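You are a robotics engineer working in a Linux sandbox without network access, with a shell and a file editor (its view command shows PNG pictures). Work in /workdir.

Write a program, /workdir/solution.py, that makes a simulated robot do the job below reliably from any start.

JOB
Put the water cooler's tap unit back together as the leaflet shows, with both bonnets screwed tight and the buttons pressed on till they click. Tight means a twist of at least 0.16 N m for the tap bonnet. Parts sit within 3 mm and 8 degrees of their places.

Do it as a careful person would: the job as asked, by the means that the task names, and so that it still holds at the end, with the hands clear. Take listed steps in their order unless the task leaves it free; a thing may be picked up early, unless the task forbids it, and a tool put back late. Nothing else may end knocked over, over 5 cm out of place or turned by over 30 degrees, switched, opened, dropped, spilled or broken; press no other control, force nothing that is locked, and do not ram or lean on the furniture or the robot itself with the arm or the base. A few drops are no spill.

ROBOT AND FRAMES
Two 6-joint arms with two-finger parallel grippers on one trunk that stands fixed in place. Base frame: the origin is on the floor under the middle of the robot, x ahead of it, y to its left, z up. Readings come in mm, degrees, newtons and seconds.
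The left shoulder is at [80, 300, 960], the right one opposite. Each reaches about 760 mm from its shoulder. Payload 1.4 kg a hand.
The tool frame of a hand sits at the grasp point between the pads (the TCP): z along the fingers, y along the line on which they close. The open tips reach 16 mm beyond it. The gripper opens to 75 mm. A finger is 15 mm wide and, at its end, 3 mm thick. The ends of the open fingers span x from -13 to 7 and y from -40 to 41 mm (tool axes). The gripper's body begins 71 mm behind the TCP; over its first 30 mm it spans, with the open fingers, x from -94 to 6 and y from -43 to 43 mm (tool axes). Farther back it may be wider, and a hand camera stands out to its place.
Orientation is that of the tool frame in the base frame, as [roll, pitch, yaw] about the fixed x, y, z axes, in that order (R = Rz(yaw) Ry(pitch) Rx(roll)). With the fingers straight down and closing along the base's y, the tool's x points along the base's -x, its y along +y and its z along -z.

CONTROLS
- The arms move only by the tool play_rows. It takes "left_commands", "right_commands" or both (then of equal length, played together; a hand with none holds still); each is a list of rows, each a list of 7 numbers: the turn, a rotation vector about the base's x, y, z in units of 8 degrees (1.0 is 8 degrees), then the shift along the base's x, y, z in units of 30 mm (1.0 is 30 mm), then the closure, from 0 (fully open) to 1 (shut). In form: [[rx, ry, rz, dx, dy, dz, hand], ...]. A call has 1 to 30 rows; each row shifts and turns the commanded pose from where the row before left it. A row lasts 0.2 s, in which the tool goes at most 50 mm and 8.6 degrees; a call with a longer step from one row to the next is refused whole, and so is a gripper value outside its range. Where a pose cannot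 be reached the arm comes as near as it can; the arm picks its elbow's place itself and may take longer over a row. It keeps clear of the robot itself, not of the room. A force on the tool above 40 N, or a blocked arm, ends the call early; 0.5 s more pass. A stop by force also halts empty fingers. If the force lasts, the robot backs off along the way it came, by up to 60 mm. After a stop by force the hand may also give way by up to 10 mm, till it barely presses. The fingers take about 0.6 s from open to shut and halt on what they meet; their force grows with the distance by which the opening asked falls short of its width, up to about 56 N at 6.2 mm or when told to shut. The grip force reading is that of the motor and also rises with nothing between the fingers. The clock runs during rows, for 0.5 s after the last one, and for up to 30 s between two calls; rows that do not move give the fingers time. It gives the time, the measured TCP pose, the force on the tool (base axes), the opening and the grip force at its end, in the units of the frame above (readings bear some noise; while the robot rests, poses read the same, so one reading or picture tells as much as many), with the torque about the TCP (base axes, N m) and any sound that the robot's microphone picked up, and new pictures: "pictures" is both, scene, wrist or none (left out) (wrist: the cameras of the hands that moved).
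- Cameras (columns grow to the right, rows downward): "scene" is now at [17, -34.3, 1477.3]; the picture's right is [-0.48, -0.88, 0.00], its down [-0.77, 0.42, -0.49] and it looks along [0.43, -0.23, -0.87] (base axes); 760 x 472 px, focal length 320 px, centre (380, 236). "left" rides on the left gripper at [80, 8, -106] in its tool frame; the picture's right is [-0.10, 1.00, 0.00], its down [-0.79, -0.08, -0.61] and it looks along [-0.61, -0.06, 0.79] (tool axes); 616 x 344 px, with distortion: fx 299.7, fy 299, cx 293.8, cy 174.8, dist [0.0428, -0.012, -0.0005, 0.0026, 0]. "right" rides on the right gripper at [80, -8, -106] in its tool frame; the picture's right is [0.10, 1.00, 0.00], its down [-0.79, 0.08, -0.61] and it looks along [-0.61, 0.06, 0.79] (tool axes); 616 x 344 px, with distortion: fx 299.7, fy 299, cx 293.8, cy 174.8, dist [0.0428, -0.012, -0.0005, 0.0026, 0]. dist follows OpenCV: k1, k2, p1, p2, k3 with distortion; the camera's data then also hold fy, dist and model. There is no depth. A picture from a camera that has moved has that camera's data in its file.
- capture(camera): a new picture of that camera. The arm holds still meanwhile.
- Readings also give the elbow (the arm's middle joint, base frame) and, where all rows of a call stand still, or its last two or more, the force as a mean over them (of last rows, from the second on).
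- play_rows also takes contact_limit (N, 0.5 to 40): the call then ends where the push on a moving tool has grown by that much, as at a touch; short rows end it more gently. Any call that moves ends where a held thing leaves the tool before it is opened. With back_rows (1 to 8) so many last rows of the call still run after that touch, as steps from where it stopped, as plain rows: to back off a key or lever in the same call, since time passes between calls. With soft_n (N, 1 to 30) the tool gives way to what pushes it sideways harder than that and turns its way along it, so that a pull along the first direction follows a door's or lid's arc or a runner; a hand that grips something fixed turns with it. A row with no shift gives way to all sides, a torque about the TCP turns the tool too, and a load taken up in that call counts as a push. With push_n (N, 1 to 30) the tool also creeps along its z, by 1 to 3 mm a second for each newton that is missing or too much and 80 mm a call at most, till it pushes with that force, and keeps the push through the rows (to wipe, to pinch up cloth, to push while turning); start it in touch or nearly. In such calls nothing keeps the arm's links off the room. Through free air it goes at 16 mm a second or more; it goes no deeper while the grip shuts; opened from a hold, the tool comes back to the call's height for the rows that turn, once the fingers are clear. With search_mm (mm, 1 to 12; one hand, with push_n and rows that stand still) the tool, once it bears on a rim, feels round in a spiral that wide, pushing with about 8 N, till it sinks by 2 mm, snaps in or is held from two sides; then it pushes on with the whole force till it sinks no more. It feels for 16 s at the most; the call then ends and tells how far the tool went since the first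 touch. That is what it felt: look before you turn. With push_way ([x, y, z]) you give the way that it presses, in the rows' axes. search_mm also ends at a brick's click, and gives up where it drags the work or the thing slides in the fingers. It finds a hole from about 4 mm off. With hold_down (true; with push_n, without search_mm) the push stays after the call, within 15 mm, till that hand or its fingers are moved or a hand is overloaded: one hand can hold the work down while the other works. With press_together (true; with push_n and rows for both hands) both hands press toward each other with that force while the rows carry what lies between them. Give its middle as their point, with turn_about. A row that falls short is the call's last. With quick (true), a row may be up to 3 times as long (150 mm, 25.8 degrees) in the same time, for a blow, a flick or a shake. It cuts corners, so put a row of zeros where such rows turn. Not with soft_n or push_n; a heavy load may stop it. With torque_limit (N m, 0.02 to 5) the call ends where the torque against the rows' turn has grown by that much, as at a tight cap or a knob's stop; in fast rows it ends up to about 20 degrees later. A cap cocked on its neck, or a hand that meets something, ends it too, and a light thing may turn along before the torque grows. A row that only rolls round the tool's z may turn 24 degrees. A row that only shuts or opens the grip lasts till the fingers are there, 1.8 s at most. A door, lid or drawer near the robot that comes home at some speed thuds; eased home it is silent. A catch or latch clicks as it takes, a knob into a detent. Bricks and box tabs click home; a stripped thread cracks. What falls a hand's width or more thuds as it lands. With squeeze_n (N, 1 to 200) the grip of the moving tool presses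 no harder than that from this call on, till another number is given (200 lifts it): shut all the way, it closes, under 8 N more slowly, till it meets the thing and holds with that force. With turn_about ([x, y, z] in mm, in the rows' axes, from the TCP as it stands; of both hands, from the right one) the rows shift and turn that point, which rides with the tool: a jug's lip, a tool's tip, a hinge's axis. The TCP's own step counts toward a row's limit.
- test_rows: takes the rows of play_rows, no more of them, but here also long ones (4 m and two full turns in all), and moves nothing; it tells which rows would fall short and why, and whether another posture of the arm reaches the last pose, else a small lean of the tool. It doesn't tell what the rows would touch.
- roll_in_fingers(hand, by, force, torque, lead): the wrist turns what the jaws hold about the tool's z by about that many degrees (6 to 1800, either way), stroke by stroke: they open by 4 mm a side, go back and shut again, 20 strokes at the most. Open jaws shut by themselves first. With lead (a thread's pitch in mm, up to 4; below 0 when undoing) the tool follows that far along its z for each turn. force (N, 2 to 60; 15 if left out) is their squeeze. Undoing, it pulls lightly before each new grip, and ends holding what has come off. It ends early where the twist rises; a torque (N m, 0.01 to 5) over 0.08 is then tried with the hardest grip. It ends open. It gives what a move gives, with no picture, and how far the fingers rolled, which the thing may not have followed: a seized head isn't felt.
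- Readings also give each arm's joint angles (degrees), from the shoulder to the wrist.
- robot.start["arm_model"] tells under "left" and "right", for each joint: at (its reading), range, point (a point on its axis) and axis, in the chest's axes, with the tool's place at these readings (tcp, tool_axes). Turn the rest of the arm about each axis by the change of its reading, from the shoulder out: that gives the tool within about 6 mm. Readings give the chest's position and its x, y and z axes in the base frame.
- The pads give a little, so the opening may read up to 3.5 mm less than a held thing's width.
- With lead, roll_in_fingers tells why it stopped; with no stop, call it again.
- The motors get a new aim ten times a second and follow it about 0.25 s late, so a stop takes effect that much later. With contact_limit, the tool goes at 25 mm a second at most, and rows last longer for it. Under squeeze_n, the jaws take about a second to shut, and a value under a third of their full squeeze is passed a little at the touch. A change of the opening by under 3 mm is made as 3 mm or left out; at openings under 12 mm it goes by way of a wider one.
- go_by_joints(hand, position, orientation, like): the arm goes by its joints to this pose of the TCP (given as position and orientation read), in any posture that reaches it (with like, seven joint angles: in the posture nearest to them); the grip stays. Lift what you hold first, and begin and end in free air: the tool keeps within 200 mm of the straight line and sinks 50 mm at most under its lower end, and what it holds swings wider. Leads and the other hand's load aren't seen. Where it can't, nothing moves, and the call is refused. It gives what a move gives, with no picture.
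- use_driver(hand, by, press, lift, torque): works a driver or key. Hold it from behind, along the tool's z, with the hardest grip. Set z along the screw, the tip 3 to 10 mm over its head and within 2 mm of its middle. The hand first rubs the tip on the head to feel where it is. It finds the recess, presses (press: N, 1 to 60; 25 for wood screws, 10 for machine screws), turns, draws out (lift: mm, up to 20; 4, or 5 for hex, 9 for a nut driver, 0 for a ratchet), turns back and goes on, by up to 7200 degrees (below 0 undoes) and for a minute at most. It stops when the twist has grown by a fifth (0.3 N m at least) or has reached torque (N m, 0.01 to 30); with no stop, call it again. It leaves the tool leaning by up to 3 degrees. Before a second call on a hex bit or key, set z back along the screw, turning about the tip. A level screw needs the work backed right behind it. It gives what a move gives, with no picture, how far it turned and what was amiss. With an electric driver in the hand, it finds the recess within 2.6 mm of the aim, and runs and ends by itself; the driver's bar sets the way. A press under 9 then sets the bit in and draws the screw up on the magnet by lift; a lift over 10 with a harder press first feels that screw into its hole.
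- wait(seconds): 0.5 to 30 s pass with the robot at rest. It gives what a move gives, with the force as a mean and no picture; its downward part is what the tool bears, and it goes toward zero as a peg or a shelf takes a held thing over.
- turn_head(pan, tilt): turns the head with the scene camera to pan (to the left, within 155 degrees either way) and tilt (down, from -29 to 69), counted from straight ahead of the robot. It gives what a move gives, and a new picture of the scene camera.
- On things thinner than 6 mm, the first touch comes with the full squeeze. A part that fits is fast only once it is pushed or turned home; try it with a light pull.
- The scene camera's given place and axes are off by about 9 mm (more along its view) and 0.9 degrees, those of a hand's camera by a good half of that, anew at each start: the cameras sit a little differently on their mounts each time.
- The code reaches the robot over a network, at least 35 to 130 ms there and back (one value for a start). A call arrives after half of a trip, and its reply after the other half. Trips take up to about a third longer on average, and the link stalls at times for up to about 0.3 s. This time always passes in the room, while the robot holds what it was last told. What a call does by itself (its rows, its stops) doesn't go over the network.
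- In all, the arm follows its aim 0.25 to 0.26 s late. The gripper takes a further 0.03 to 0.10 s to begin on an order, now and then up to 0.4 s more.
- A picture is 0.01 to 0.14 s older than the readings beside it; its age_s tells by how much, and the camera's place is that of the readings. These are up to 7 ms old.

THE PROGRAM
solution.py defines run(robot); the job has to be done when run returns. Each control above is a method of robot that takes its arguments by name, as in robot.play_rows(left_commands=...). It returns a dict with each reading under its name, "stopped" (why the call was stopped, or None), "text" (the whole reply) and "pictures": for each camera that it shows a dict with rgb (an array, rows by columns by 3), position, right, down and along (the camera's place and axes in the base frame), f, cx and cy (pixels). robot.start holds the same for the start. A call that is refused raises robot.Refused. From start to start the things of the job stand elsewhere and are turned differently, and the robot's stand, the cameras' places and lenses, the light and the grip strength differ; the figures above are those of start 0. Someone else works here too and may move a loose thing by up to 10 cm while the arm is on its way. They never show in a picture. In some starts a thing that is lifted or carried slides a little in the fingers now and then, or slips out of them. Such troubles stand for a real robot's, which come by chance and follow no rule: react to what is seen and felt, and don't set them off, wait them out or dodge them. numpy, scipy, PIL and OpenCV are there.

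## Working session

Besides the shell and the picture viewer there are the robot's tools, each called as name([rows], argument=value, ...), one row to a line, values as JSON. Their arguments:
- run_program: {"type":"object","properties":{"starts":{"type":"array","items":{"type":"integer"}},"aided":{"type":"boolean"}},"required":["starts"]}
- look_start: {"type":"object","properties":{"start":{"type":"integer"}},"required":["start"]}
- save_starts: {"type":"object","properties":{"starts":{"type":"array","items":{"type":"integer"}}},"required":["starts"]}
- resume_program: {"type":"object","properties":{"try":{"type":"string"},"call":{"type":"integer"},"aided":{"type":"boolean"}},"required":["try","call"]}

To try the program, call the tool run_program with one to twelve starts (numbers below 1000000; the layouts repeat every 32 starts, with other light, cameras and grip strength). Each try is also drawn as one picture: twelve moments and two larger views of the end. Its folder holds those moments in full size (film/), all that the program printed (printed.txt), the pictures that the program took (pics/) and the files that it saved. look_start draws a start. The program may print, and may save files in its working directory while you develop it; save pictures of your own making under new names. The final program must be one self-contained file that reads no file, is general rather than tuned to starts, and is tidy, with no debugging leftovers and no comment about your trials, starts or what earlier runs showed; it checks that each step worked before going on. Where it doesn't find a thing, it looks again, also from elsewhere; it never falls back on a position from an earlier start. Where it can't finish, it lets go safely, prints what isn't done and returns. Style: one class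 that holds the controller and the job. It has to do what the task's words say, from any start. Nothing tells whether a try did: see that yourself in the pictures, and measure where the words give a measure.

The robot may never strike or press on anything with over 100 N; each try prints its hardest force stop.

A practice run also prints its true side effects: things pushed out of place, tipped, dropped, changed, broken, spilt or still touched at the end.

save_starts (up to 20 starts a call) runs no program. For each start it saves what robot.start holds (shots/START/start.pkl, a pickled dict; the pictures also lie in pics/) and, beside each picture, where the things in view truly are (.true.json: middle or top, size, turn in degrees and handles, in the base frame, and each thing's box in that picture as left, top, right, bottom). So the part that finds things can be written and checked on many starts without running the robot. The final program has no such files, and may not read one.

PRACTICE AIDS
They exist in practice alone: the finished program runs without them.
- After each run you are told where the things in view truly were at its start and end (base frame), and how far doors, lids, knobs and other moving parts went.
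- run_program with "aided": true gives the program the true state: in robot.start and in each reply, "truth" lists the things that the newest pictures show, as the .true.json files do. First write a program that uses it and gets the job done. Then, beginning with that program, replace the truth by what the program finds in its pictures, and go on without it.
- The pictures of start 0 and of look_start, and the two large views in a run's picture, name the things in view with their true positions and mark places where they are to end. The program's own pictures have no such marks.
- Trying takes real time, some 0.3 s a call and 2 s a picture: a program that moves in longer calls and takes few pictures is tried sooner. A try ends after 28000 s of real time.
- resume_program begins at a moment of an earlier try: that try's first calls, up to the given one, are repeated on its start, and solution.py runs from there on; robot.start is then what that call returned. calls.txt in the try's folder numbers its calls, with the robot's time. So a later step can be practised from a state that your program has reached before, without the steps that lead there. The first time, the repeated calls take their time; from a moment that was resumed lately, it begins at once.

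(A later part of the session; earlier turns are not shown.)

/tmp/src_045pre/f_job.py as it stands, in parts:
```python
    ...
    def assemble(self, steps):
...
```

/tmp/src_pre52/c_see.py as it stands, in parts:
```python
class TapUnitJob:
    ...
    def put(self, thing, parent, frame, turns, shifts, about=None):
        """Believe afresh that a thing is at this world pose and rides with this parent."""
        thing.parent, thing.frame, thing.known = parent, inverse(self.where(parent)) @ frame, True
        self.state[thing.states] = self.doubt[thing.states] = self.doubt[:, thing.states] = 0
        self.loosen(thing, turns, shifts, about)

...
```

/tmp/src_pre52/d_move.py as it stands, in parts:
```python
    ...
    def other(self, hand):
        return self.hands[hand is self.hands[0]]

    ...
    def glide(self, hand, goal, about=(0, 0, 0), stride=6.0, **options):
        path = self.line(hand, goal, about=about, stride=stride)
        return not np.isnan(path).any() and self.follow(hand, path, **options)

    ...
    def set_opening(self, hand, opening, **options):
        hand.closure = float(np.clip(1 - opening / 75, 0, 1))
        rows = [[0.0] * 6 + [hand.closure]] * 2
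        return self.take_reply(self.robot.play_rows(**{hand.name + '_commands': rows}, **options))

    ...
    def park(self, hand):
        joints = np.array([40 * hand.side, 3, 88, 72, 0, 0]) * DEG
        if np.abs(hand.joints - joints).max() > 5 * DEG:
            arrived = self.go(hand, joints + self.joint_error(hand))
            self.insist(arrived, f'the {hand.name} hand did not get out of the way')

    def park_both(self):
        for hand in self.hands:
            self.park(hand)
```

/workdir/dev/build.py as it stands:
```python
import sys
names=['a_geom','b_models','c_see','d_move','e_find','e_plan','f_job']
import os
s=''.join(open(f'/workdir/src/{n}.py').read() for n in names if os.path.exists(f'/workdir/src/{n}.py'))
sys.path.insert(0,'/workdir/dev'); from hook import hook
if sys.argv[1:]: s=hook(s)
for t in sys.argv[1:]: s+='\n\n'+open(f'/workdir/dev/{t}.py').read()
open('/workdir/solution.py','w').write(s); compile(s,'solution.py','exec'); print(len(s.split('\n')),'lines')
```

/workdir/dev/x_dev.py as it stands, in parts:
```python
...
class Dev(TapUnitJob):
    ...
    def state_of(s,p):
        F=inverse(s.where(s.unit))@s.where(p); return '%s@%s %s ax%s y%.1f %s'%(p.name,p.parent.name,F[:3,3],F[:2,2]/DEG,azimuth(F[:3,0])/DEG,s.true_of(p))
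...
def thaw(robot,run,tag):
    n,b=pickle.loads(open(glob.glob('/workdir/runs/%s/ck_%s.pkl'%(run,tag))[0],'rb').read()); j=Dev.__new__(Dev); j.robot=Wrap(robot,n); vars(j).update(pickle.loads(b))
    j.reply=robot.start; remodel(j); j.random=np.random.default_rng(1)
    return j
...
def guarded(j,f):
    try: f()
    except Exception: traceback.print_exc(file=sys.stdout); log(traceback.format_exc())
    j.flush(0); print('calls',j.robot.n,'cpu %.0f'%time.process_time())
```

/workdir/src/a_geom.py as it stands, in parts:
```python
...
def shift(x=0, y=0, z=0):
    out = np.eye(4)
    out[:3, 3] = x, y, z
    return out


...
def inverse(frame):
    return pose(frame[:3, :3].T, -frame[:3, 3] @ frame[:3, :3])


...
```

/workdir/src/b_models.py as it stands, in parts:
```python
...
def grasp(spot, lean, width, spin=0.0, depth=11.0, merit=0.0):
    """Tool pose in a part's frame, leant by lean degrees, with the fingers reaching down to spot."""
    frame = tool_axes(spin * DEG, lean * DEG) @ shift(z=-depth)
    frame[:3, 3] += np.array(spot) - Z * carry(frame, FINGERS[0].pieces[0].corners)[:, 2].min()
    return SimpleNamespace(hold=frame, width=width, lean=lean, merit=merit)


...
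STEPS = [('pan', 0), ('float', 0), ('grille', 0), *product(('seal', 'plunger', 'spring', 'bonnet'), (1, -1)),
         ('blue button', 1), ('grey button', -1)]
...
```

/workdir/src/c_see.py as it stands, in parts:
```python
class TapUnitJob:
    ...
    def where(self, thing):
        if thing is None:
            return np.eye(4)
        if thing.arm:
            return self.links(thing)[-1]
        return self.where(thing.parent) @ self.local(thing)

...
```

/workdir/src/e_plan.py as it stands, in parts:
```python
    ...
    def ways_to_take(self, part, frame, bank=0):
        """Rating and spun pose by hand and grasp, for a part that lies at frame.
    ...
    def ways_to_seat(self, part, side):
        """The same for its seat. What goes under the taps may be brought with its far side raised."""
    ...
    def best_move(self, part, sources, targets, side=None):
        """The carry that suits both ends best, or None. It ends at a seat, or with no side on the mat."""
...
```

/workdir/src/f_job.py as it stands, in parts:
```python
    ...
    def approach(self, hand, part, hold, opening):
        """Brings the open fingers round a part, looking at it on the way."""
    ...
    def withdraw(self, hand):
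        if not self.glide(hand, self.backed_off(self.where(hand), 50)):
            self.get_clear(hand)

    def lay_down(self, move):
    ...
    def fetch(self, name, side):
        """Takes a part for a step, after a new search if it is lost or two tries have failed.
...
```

```bash
cd /workdir; export OMP_NUM_THREADS=1 OPENBLAS_NUM_THREADS=1; grep -n "CHECKPOINT spring1\|CHECKPOINT bonnet1" runs/048_start4{16,17,19,20,24,26,28}/dev.txt | cut -c1-90; cat > dev/x_e8.py <<'E'
KEEP=True
RUN='048_start416'; PUSH=11
def tip_plunger(j,side,push):
    p=j.placed['plunger',side]; j.park_both()
    ways=j.ways_to_take(p,j.where(p)); m=j.best_move(p,ways,j.ways_to_seat(p,side),side); h=m.hand
    j.approach(h,p,m.spin@m.grasp.hold,24)
    here=j.where(h); j.glide(h,here@shift(y=12-3.5+push),learn=False,stride=2); j.robot.wait(seconds=1)
    j.glide(h,here@shift(y=3),learn=False,stride=2); j.set_opening(h,50); j.withdraw(h); log('TIPPED')
def ledge(j):
    m=j.fetch('spring',-1); h=m.hand; p=m.part; j.park(j.other(h))
    home=j.where(j.unit)@shift(-41.5,55*h.side,12.2)
    ways=j.ways_to_take(p,home); best=ways.get((h.name,m.number)); log('ledge ways',len(ways),best and best[0])
    m.side=None; m.target=inverse(j.where(j.mat))@best[1]; j.lay_down(m); log('ON LEDGE',j.state_of(p))
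    j.put(p,j.mat,j.where(j.unit)@shift(-30,0,200),0,0); p.known=False; p.home=None
def run(robot):
    j=thaw(robot,RUN,'spring1'); j.to_do=STEPS[7:]; j.tries=Counter()
    def go():
        tip_plunger(j,1,PUSH)
        j.assemble(STEPS[7:8])
        ledge(j)
        j.assemble(STEPS[8:9])
    guarded(j,go)
E
python3 dev/build.py x_dev x_e8
```

```text
runs/048_start416/dev.txt:298: CHECKPOINT spring1 call 591 t 1136.6 cpu 157
runs/048_start416/dev.txt:359: CHECKPOINT bonnet1 call 693 t 1326.4 cpu 167
runs/048_start417/dev.txt:276: CHECKPOINT spring1 call 526 t 986.1 cpu 140
runs/048_start417/dev.txt:349: CHECKPOINT bonnet1 call 651 t 1182.9 cpu 152
runs/048_start419/dev.txt:236: CHECKPOINT spring1 call 501 t 1057.4 cpu 156
runs/048_start419/dev.txt:291: CHECKPOINT bonnet1 call 605 t 1256.0 cpu 167
runs/048_start420/dev.txt:232: CHECKPOINT spring1 call 431 t 843.8 cpu 117
runs/048_start420/dev.txt:312: CHECKPOINT bonnet1 call 562 t 1063.7 cpu 127
runs/048_start424/dev.txt:224: CHECKPOINT spring1 call 402 t 798.3 cpu 112
runs/048_start424/dev.txt:282: CHECKPOINT bonnet1 call 501 t 973.7 cpu 124
runs/048_start426/dev.txt:240: CHECKPOINT spring1 call 478 t 961.9 cpu 125
runs/048_start426/dev.txt:297: CHECKPOINT bonnet1 call 586 t 1165.1 cpu 137
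runs/048_start428/dev.txt:219: CHECKPOINT spring1 call 396 t 767.3 cpu 108
runs/048_start428/dev.txt:275: CHECKPOINT bonnet1 call 490 t 934.5 cpu 119
2557 lines
```

resume_program(try="048_start416", call=591, aided=true)

```text
start 416: the program ran to its end; ended at 1978 s after 425 calls; force stops 0; side effects: none; picture: runs/052_start416/film.png
truly, at the start (base frame, mm): tap seal middle [565.0, 106.0, 751.0], turned -132.0 degrees; tap plunger middle [505.0, 157.0, 766.0], turned -169.0 degrees; tap spring middle [456.0, 158.0, 748.0], turned -100.0 degrees; tap seal middle [406.0, -385.0, 751.0], turned 129.0 degrees; tap plunger middle [372.0, -343.0, 766.0], turned 73.0 degrees; tap spring middle [500.0, -284.0, 748.0], turned -3.0 degrees; drip pan middle [452.0, 33.0, 752.0], turned 54.0 degrees; drip float middle [507.0, -236.0, 752.0], turned 45.0 degrees; drip grille middle [435.0, -225.0, 755.0], turned -90.0 degrees; tap bonnet middle [652.0, 32.0, 757.0], turned -96.0 degrees; blue tap button middle [605.0, 199.0, 748.0], turned -157.0 degrees; tap bonnet middle [651.0, -333.0, 757.0], turned -178.0 degrees; grey tap button middle [530.0, -377.0, 748.0], turned 10.0 degrees; yellow lead middle [318.0, 425.0, 743.0]; yellow plug middle [439.0, 377.0, 745.0], turned -90.0 degrees; cup tube middle [458.0, -615.0, 805.0], turned -90.0 degrees
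truly, at the end (base frame, mm): tap seal middle [593.0, -172.0, 917.0], turned -169.0 degrees; tap plunger middle [593.0, -68.0, 943.0], turned 138.0 degrees; tap spring middle [594.0, -67.0, 940.0], turned -129.0 degrees; tap seal middle [593.0, -68.0, 917.0], turned 154.0 degrees; tap plunger middle [593.0, -172.0, 943.0], turned 122.0 degrees; tap spring middle [593.0, -171.0, 940.0], turned 26.0 degrees; drip pan middle [593.0, -119.0, 764.0], turned 90.0 degrees; drip grille middle [593.0, -119.0, 775.0], turned 91.0 degrees; tap bonnet middle [652.0, 32.0, 757.0], turned -96.0 degrees; blue tap button middle [605.0, 199.0, 748.0], turned -157.0 degrees; tap bonnet middle [651.0, -333.0, 757.0], turned -178.0 degrees; grey tap button middle [530.0, -377.0, 748.0], turned 10.0 degrees; yellow lead middle [318.0, 425.0, 743.0]; cup tube middle [458.0, -615.0, 805.0], turned -90.0 degrees; yellow plug middle [439.0, 473.0, 745.0], turned -90.0 degrees; green plug middle [436.0, 537.0, 745.0], turned -90.0 degrees
Trouble: the plunger no longer sits
The tap unit is assembled.
Trouble: the spring has moved
Trouble: the fingers missed the spring
Trouble: the spring has moved
Trouble: the spring has moved
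The tap unit is assembled.
calls 1016 cpu 108
```

```bash
cd /workdir; grep -v "nudge\|settle" runs/052_start416/dev.txt | cut -c1-190 | head -150
```

```text
 #596 R un99 pl89  plunger@unit [ -0.   52.3 177.3] ax[ 0.5 -0. ] y0.0 d[0.7 0.3 0.8] t0
 #600 R un77 pl79  plunger@unit [  0.   52.2 177.3] ax[ 0.5 -0. ] y0.0 d[0.7 0.2 0.7] t0
 #603 R un75 pl88  plunger@unit [  0.   52.2 177.2] ax[0.5 0. ] y-0.0 d[0.7 0.2 0.7] t0
 TIPPED
 CHECKPOINT spring1 call 612 t 1179.9 cpu 2
 PLAN spring 1 right grasp 6 lean 48 rating 20.3 to [  0.   52.1 192. ] [0. 0. 1.] 1s
 > take #613
  #616 R un99 sp78  spring@mat [-136.8  278.1    0.2] ax[0. 0.] y-0.0 d[ 0.8 -0.3  0.7] t0
  #618 R un99 sp85  spring@mat [-136.6  278.     0.1] ax[0. 0.] y-0.0 d[ 1.  -0.4  0.7] t0
  #620 R un99 sp49 sp49  spring@mat [-136.7  278.5    0.1] ax[0. 0.] y-0.0 d[0.9 0.  0.6] t0
  #628 R un99 sp70  spring@right [-146.5  268.    45.9] ax[0.7 0.3] y50.1 d[ 0.3 -0.4  0.4] t0
 > mate #628
  #630 R un85 sp81  spring@right [  0.3  54.7 252.1] ax[2.8 0.6] y20.0 d[ 1.2 -0.3 -0.4] t1
  > check_below #632
   #634 L un92 pl69 pl89 R un85 pl26 pl86  plunger@unit [ -0.2  53.4 178. ] ax[-4.3 10.9] y0.5 d[ 0.3  0.4 -0.1] t12
   #636 L un91 pl86 R un91 pl88  plunger@unit [ -0.2  53.3 178.1] ax[-4.2 11. ] y0.5 d[ 0.3  0.4 -0.1] t12
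   TROUBLE #636 the plunger no longer sits
 FAILED spring 1
 CHECKPOINT plunger1 call 636 t 1222.5 cpu 6
 > lay_down #638
  #641 R un99 sp86  spring@right [-136.3  276.1   39.1] ax[0.5 0.9] y50.0 d[ 0.5 -0.2  0.6] t4
  #643 R un99 sp81  spring@right [-137.5  277.2    9.6] ax[0.6 0.6] y50.1 d[ 0.3 -0.2  0.1] t5
  #651 R un99 sp80  spring@mat [-135.4  279.8    0. ] ax[0. 0.] y50.0 d[ 0.4 -0.7  0.6] t0
 PLAN plunger 1 right grasp 6 lean 48 rating 23.6 to [ -0.   52.1 177. ] [0. 0. 1.] 1s
 > take #653
  #656 R un99 pl72 pl70  plunger@unit [ -0.2  53.3 178. ] ax[-4.2 11. ] y0.5 d[ 0.3  0.4 -0.1] t12
  #659 R un89 pl78  plunger@unit [ -0.2  53.3 178. ] ax[-4.2 10.9] y0.5 d[ 0.3  0.3 -0.1] t12
  #661 R un89 pl86  plunger@unit [ -0.2  53.3 178. ] ax[-4.2 10.9] y0.5 d[ 0.3  0.3 -0.1] t12
  #671 R un95 pl76  plunger@right [-13.2  48.7 220.2] ax[-3.7 11.8] y29.8 d[0.6 0.1 0. ] t12
 > mate #671
  #673 R un86 pl81  plunger@right [  1.   52.5 209.4] ax[-0.   0.1] y20.2 d[ 1.5 -0.5 -0.2] t0
  > check_below #675
   #677 L un89 se95 se97 R un79 se50 se67  seal@unit [  0.2  52.4 166.2] ax[ 0.5 -0.1] y0.0 d[-0.2  0.4  0.1] t0
  #679 L un89 pl82 R un77 pl83  plunger@right [ -0.8  51.7 195.5] ax[0.  0.1] y20.0 d[ 0.7 -0.2 -0. ] t0
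  > feel #690
  press 6 h -0.8 F[0.9 0.5 3.9] T[ 0.01 -0.11  0.01] op 5.9 
  #699 L un86 pl90 R un74 un80 pl81  plunger@right [  0.1  51.7 177.2] ax[ 1.9 -0.3] y18.2 d[ 0.5 -0.5 -0.4] t2
  HOME plunger behind [0.2 0.3] above [0.2 0.1] 
 > leave_seated #699
  #703 L un86 pl95 R un88 pl94  plunger@unit [ -0.2  51.9 177.2] ax[-0.  0.] y0.0 d[ 0.3 -0.   0.7] t0
 INSTALLED plunger 1
 CHECKPOINT spring1 call 703 t 1315.3 cpu 11
 PLAN spring 1 right grasp 6 lean 48 rating 20.4 to [  0.   52.1 192. ] [0. 0. 1.] 1s
 > take #706
  #710 R un99 sp78  spring@mat [-135.6  279.7    0.1] ax[0. 0.] y50.0 d[ 0.2 -0.8  0.6] t0
  #712 R un99 sp77  spring@mat [-135.4  279.7    0. ] ax[0. 0.] y50.0 d[ 0.4 -0.8  0.6] t0
  #714 R un99 sp49 sp53  spring@mat [-135.3  279.7    0. ] ax[0. 0.] y50.0 d[ 0.5 -0.8  0.6] t0
  #722 R un99 sp54 sp68  spring@right [-141.5  273.7   47. ] ax[1.2 1.5] y50.0 d[ 2.5  1.4 -0.5] t0
 > mate #722
  #725 R un94 sp89  spring@right [ -0.5  55.5 252.5] ax[ 1.3 -0.1] y20.1 d[4.2 1.5 0. ] t2
  > check_below #728
   #730 L un90 pl93 R un91 pl79  plunger@unit [ -0.1  51.9 177.1] ax[-0.1 -0. ] y-0.0 d[ 0.3 -0.1  0.6] t0
  #732 L un91 pl90 sp69 R un87 pl84 sp79  spring@right [ -2.1  49.2 237.9] ax[1.2 0.4] y19.8 d[0.6 0.3 0.5] t4
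  #737 L un87 pl95 sp81 R un87 pl85 sp74  spring@right [  0.   52.2 233.6] ax[ 1.9 -0.7] y19.0 d[0.8 0.  0.1] t4
  #755 L un91 pl61 sp57 R un72 un74 pl52 sp70  spring@right [  1.6  52.9 192.3] ax[3.4 0.6] y19.1 d[ 1.5 -0.  -0.2] t2
  HOME spring behind [2.1 2. ] above [-0.1 -0. ] plunger@unit [ -0.3  51.9 177.2] ax[-0.1  0. ] y0.0 d[-0.8 -0.1 -0.4] t1
 > leave_seated #755
  #759 L un90 pl76 sp69 R un82 pl68 sp83  spring@unit [  0.6  52.5 192.4] ax[0.8 0.3] y-0.0 d[ 0.2 -0.4  1. ] t0
 INSTALLED spring 1
 PLAN spring -1 right grasp 5 lean 42 rating 20.6 to [  0.  -52.1 192. ] [0. 0. 1.] 1s
 > take #762
  #765 R un54 un83 sp72  spring@mat [ -98.8 -168.     0.2] ax[0. 0.] y0.2 d[-0.6 -0.6  0.7] t0
  #767 R un84 sp72  spring@mat [ -99.2 -168.1    0.2] ax[0. 0.] y0.1 d[-0.5 -0.8  0.7] t0
  #769 R un85 sp52 sp73  spring@mat [-100.8 -168.1    0.1] ax[0. 0.] y0.1 d[-1.9 -0.6  0.6] t0
  #776 R un61 un66 sp73  spring@right [-106.3 -168.9   53.1] ax[-0.2 -0.2] y0.0 d[-1.5 -0.4 -0.3] t1
 ledge ways 7 16.349057630843674
 > lay_down #776
  #779 R un63 un70 sp60  spring@right [-42.5 -57.5  50.2] ax[-0.3  0.2] y0.3 d[-6.1 -3.5 -0.3] t0
  #781 R un69 un75 sp66  spring@right [-33.9 -54.4  39.7] ax[-1.7 -0. ] y-0.7 d[-5.7 -3.4  0.2] t2
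  #788 R un57 un73 sp11 UNSEEN spring@mat [-36.3 -51.9  12.2] ax[0. 0.] y0.1 d[ -36.9 -104.8 -179.2] t0
 ON LEDGE spring@mat [-36.3 -51.9  12.2] ax[0. 0.] y0.1 d[ -36.9 -104.8 -179.2] t0
 CHECKPOINT spring-1 call 788 t 1454.9 cpu 21
 > search_seat #789
 > search_shelf #794
  locate 2 spring [(0.7, [564.0, -28.0, 759.0]), (0.5, [618.0, -212.0, 759.0])]
  confirm False ['0.46', '0.45', '0.45', '0.40', '0.37', '0.29'] spring@mat [-22.8  88.4  19.4] ax[-49.6  28.7] y150.0 d[ 51.7 139.4  13.4] t90
  confirm False ['0.52', '0.52', '0.47', '0.43', '0.39', '0.38'] spring@mat [ 31.6 -98.4  20.7] ax[-5.4 56.9] y92.7 d[112.9 -43.3  15.2] t90
 > hunt #804
  locate 4 spring [(1.4, [513.0, -168.0, 746.0]), (0.6, [670.0, -10.0, 749.0])]
  confirm False ['0.66', '0.66', '0.60', '0.58', '0.53', '0.53'] spring@mat [-95.6 -49.6   6.4] ax[ 49.6 -28.6] y-30.0 d[-6.  -7.3  0.4] t90
  confirm False ['0.65', '0.65', '0.65', '0.50', '0.46', '0.44'] spring@mat [ 74.5 106.4   6.4] ax[ 0.6 57.3] y90.0 d[  74.6   61.6 -193.6] t0
  locate 9 spring [(0.8, [515.0, -171.0, 749.0]), (0.6, [375.0, -484.0, 749.0])]
  confirm False ['0.62', '0.62', '0.56', '0.49', '0.45', '0.43'] spring@mat [-83.6 -60.5   6.4] ax[-39.3  41.7] y120.0 d[-7.3 -7.7  0.4] t90
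  confirm False ['0.62', '0.62', '0.60', '0.58', '0.57', '0.57'] spring@mat [-206.6 -373.7    6.4] ax[-57.3   0.3] y180.0 d[-214.9 -427.2 -193.6] t0
  locate 14 spring [(0.8, [511.0, -168.0, 746.0]), (0.5, [679.0, -229.0, 746.0])]
  confirm False ['0.62', '0.62', '0.59', '0.59', '0.51', '0.48'] spring@mat [-80.7 -59.    6.4] ax[-47.5  32.1] y150.0 d[-1.  -3.4  0.4] t90
  confirm False ['0.53', '0.53', '0.50', '0.48', '0.48', '0.46'] spring@mat [  60.6 -102.1    6.4] ax[57.3  0.7] y0.0 d[155.8 -52.5   0.4] t90
  locate 19 spring [(0.8, [511.0, -169.0, 746.0])]
  confirm False ['0.65', '0.65', '0.64', '0.59', '0.58', '0.56'] spring@mat [-94.1 -48.    6.4] ax[ 52.1 -23.7] y-25.7 d[ 0.1 -1.2  0.4] t90
  locate 23 spring [(0.8, [511.0, -169.0, 746.0])]
  confirm True ['0.69', '0.69', '0.63', '0.59', '0.58', '0.57'] spring@mat [-78.  -47.8   6.4] ax[-39.2 -41.8] y-119.9 d[ 2.6 -3.2  0.4] t90
 PLAN spring -1 right grasp 13 lean -70 rating 11.3 to [  0.  -52.1 192. ] [0. 0. 1.] 3s
 > take #859
  #862 R un79 sp33 sp56  spring@mat [-79.6 -49.2   6.4] ax[-41.8 -39.2] y-120.2 d[ 0.6 -4.1  0.4] t90
  #865 R un74 un88 sp35 sp38 UNSEEN spring@mat [-79.4 -45.1   6.4] ax[-42.3 -38.7] y-120.9 d[ 0.6 -4.1  0.4] t90
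  TROUBLE #865 the spring has moved
 PLAN spring -1 right grasp 12 lean -50 rating 7.4 to [  0.  -52.1 192. ] [0. 0. 1.] 3s
 > take #867
  #870 R un68 un75 sp35 sp52  spring@mat [-78.  -44.7   6.4] ax[-41.7 -39.3] y-121.0 d[ 2.  -3.8  0.4] t90
  #872 R un73 un81 sp46 sp43  spring@mat [-78.5 -44.7   6.3] ax[-41.8 -39.2] y-121.1 d[ 1.7 -4.   0.3] t90
  #874 R un76 sp46 sp54  spring@mat [-78.3 -45.2   6.3] ax[-41.8 -39.2] y-121.1 d[ 1.  -4.6  0.3] t90
  TROUBLE #880 the fingers missed the spring
 > hunt #882
  locate 4 spring [(0.8, [684.0, -4.0, 746.0]), (0.8, [520.0, -171.0, 749.0])]
  confirm False ['0.47', '0.47', '0.44', '0.42', '0.41', '0.17'] spring@mat [ 91.8 115.2   6.4] ax[-49.6  28.6] y150.0 d[161.9 160.5   0.4] t90
  confirm True ['0.72', '0.70', '0.59', '0.56', '0.56', '0.56'] spring@mat [-81.6 -34.8   6.4] ax[ 18.1 -54.4] y-90.0 d[-2.  -1.9  0.4] t90
 PLAN spring -1 right grasp 10 lean 65 rating 8.8 to [  0.  -52.1 192. ] [0. 0. 1.] 3s
 > take #895
  #899 R un81 sp32 sp62  spring@mat [-55.5 -48.9   6.4] ax[ 17.7 -54.5] y-90.1 d[ 18.7 -12.1   0.4] t90
  TROUBLE #899 the spring has moved
 PLAN drag spring right [-20.1 -34.8   0. ] rating 14.1 [ 0.7  0.3 -0.6] [  6.3 -22.3  15.9] 5s
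 > drag #901
  #904 R un69 un76 sp25 UNSEEN spring@mat [-55.5 -48.9   6.4] ax[ 17.7 -54.5] y-90.1 d[ 18.6 -12.    0.4] t90
  TROUBLE #904 the spring has moved
 > search_seat #905
 > search_shelf #910
  locate 2 spring [(0.9, [563.0, -28.0, 759.0]), (0.5, [575.0, -214.0, 759.0])]
  confirm False ['0.67', '0.67', '0.58', '0.55', '0.54', '0.47'] spring@mat [-35.   79.9  18.9] ax[37.9 42.9] y-125.7 d[ 42.6 131.1  12.5] t90
  confirm False ['0.64', '0.62', '0.42', '0.38', '0.36', '0.35'] spring@mat [-15.1 -86.4  19.4] ax[-28.7 -49.6] y-120.0 d[ 52.6 -49.2  13.4] t90
 > hunt #919
  locate 4 spring [(1.5, [521.0, -167.0, 746.0]), (0.6, [671.0, -10.0, 749.0])]
  confirm False ['0.68', '0.68', '0.64', '0.62', '0.56', '0.50'] spring@mat [-69.9 -51.8   6.4] ax[-57.3   0.4] y-180.0 d[-1.6 -3.2  0.4] t90
  confirm False ['0.64', '0.62', '0.57', '0.54', '0.54', '0.45'] spring@mat [ 70.5 124.7   6.4] ax[ -1.8 -57.3] y-90.2 d[  74.6   63.6 -193.6] t0
  locate 9 spring [(1.1, [521.0, -167.0, 746.0]), (0.7, [672.0, 3.0, 749.0])]
  confirm True ['0.70', '0.70', '0.67', '0.59', '0.59', '0.57'] spring@mat [-72.  -52.8   6.4] ax[-36.3  44.3] y119.9 d[-0.5 -1.4  0.4] t90
 PLAN spring -1 right grasp 11 lean 90 rating 13.4 to [  0.  -52.1 192. ] [0. 0. 1.] 0s
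 > take #940
  #944 R un43 un77 sp50 sp71  spring@mat [-66.5 -51.7   6.4] ax[-31.   48.2] y119.7 d[ 0.5 -0.6  0.4] t90
  #946 R un83 sp60  spring@mat [-66.7 -52.2   6.4] ax[-30.7  48.4] y119.7 d[ 0.3 -0.6  0.4] t90
  #948 R un84 sp61  spring@mat [-66.9 -52.8   6.4] ax[-30.6  48.4] y119.7 d[ 0.1 -0.9  0.4] t90
  #956 R un81 sp63  spring@right [-66.6 -52.9  52.2] ax[-30.8  48.3] y122.9 d[ 0.5 -1.  -0.5] t90
 > mate #956
  #960 R sp65  spring@right [ -0.2 -54.7 243.5] ax[1.5 0.8] y10.0 d[ 1.6 -0.6 -1.9] t177
  > check_below #962
   #964 L un89 pl84 R pl85  plunger@unit [ -0.  -52.  177.1] ax[-0.1 -0.4] y-0.0 d[ 0.5 -0.2  0.6] t0
  #966 L un93 pl90 sp75 sp80 sp70 sp70 sp38 sp65 sp80 sp60 sp36 sp60 R pl88 sp69 sp65 sp71 sp88 sp62 sp60 sp75 sp50 sp82 sp71  spring@right [  1.  -49.9 239.4] ax[-0.6 -0.3] y10.3 d[ 0.5  0.
  #972 L un89 pl88 sp93 R un77 pl85 sp68  spring@right [  0.7 -51.6 234.1] ax[ 0.2 -0. ] y9.8 d[ 0.3 -0.6 -0.3] t178
  #982 L un89 pl88 sp80 R un80 pl84 sp71  spring@right [  1.2 -51.6 232.5] ax[0.  0.3] y9.9 d[-0.2 -0.5  0.1] t179
  #988 L un89 pl84 sp99 R pl80 sp65  spring@right [  1.1 -51.5 235. ] ax[-0.1 -1.1] y9.5 d[-0.3  0.3  0.6] t178
  #994 L un91 pl83 sp81 sp64 sp78 sp75 sp67 sp53 sp56 sp59 sp50 sp62 R un82 pl90 sp68 sp72 sp64 sp72 sp71 sp64 sp76 sp62 sp77 sp67  spring@right [  0.8 -51.7 231. ] ax[ 0.6 -0.9] y9.4 d[0.5 
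  #1010 L un89 pl52 sp89 R un67 un68 pl74 sp99  spring@right [  0.9 -51.7 192.6] ax[ 3.9 -0.1] y9.1 d[ 0.2 -0.7  0.1] t174
  HOME spring behind [0.8 0.9] above [0.2 0.2] plunger@unit [  0.3 -52.4 177.1] ax[-0.  -0.3] y-0.0 d[-1.1 -0.5 -0.4] t2
 > leave_seated #1010
  #1014 L un89 pl61 sp71 sp80 R pl71 sp48 sp48  spring@unit [  0.2 -52.2 191.9] ax[0.7 2.4] y-0.0 d[ 0.9 -0.8  0.5] t180
 INSTALLED spring -1
```

```bash
cd /workdir && wc -l src/*.py && python3 dev/build.py && wc -l solution.py && awk 'length>120' solution.py | wc -l && grep -n "def " src/e_find.py
```

```text
   359 src/a_geom.py
   256 src/b_models.py
    74 src/b_models_dev.py
   291 src/c_see.py
   288 src/d_move.py
   168 src/e_find.py
   234 src/e_plan.py
   789 src/f_job.py
  2459 total
2386 lines
2385 solution.py
0
4:    def find_mat(self, view):
18:    def chart(self, view, floor=0):
39:    def colour_misfit(colours, part):
43:    def candidates(self, views, part, rest, allowed):
66:    def verify(self, views, part, frame, stages=((2.0, 3, 2), (0.7, 3, 1))):
103:    def search_area(self, floor):
113:    def locate(self, views, part, rests):
137:    def lay(self, part, frame, turns, shifts):
142:    def confirm(self, view, part, frame, rests):
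163:    def bottom(self, part):
167:    def middle(self, thing):
```

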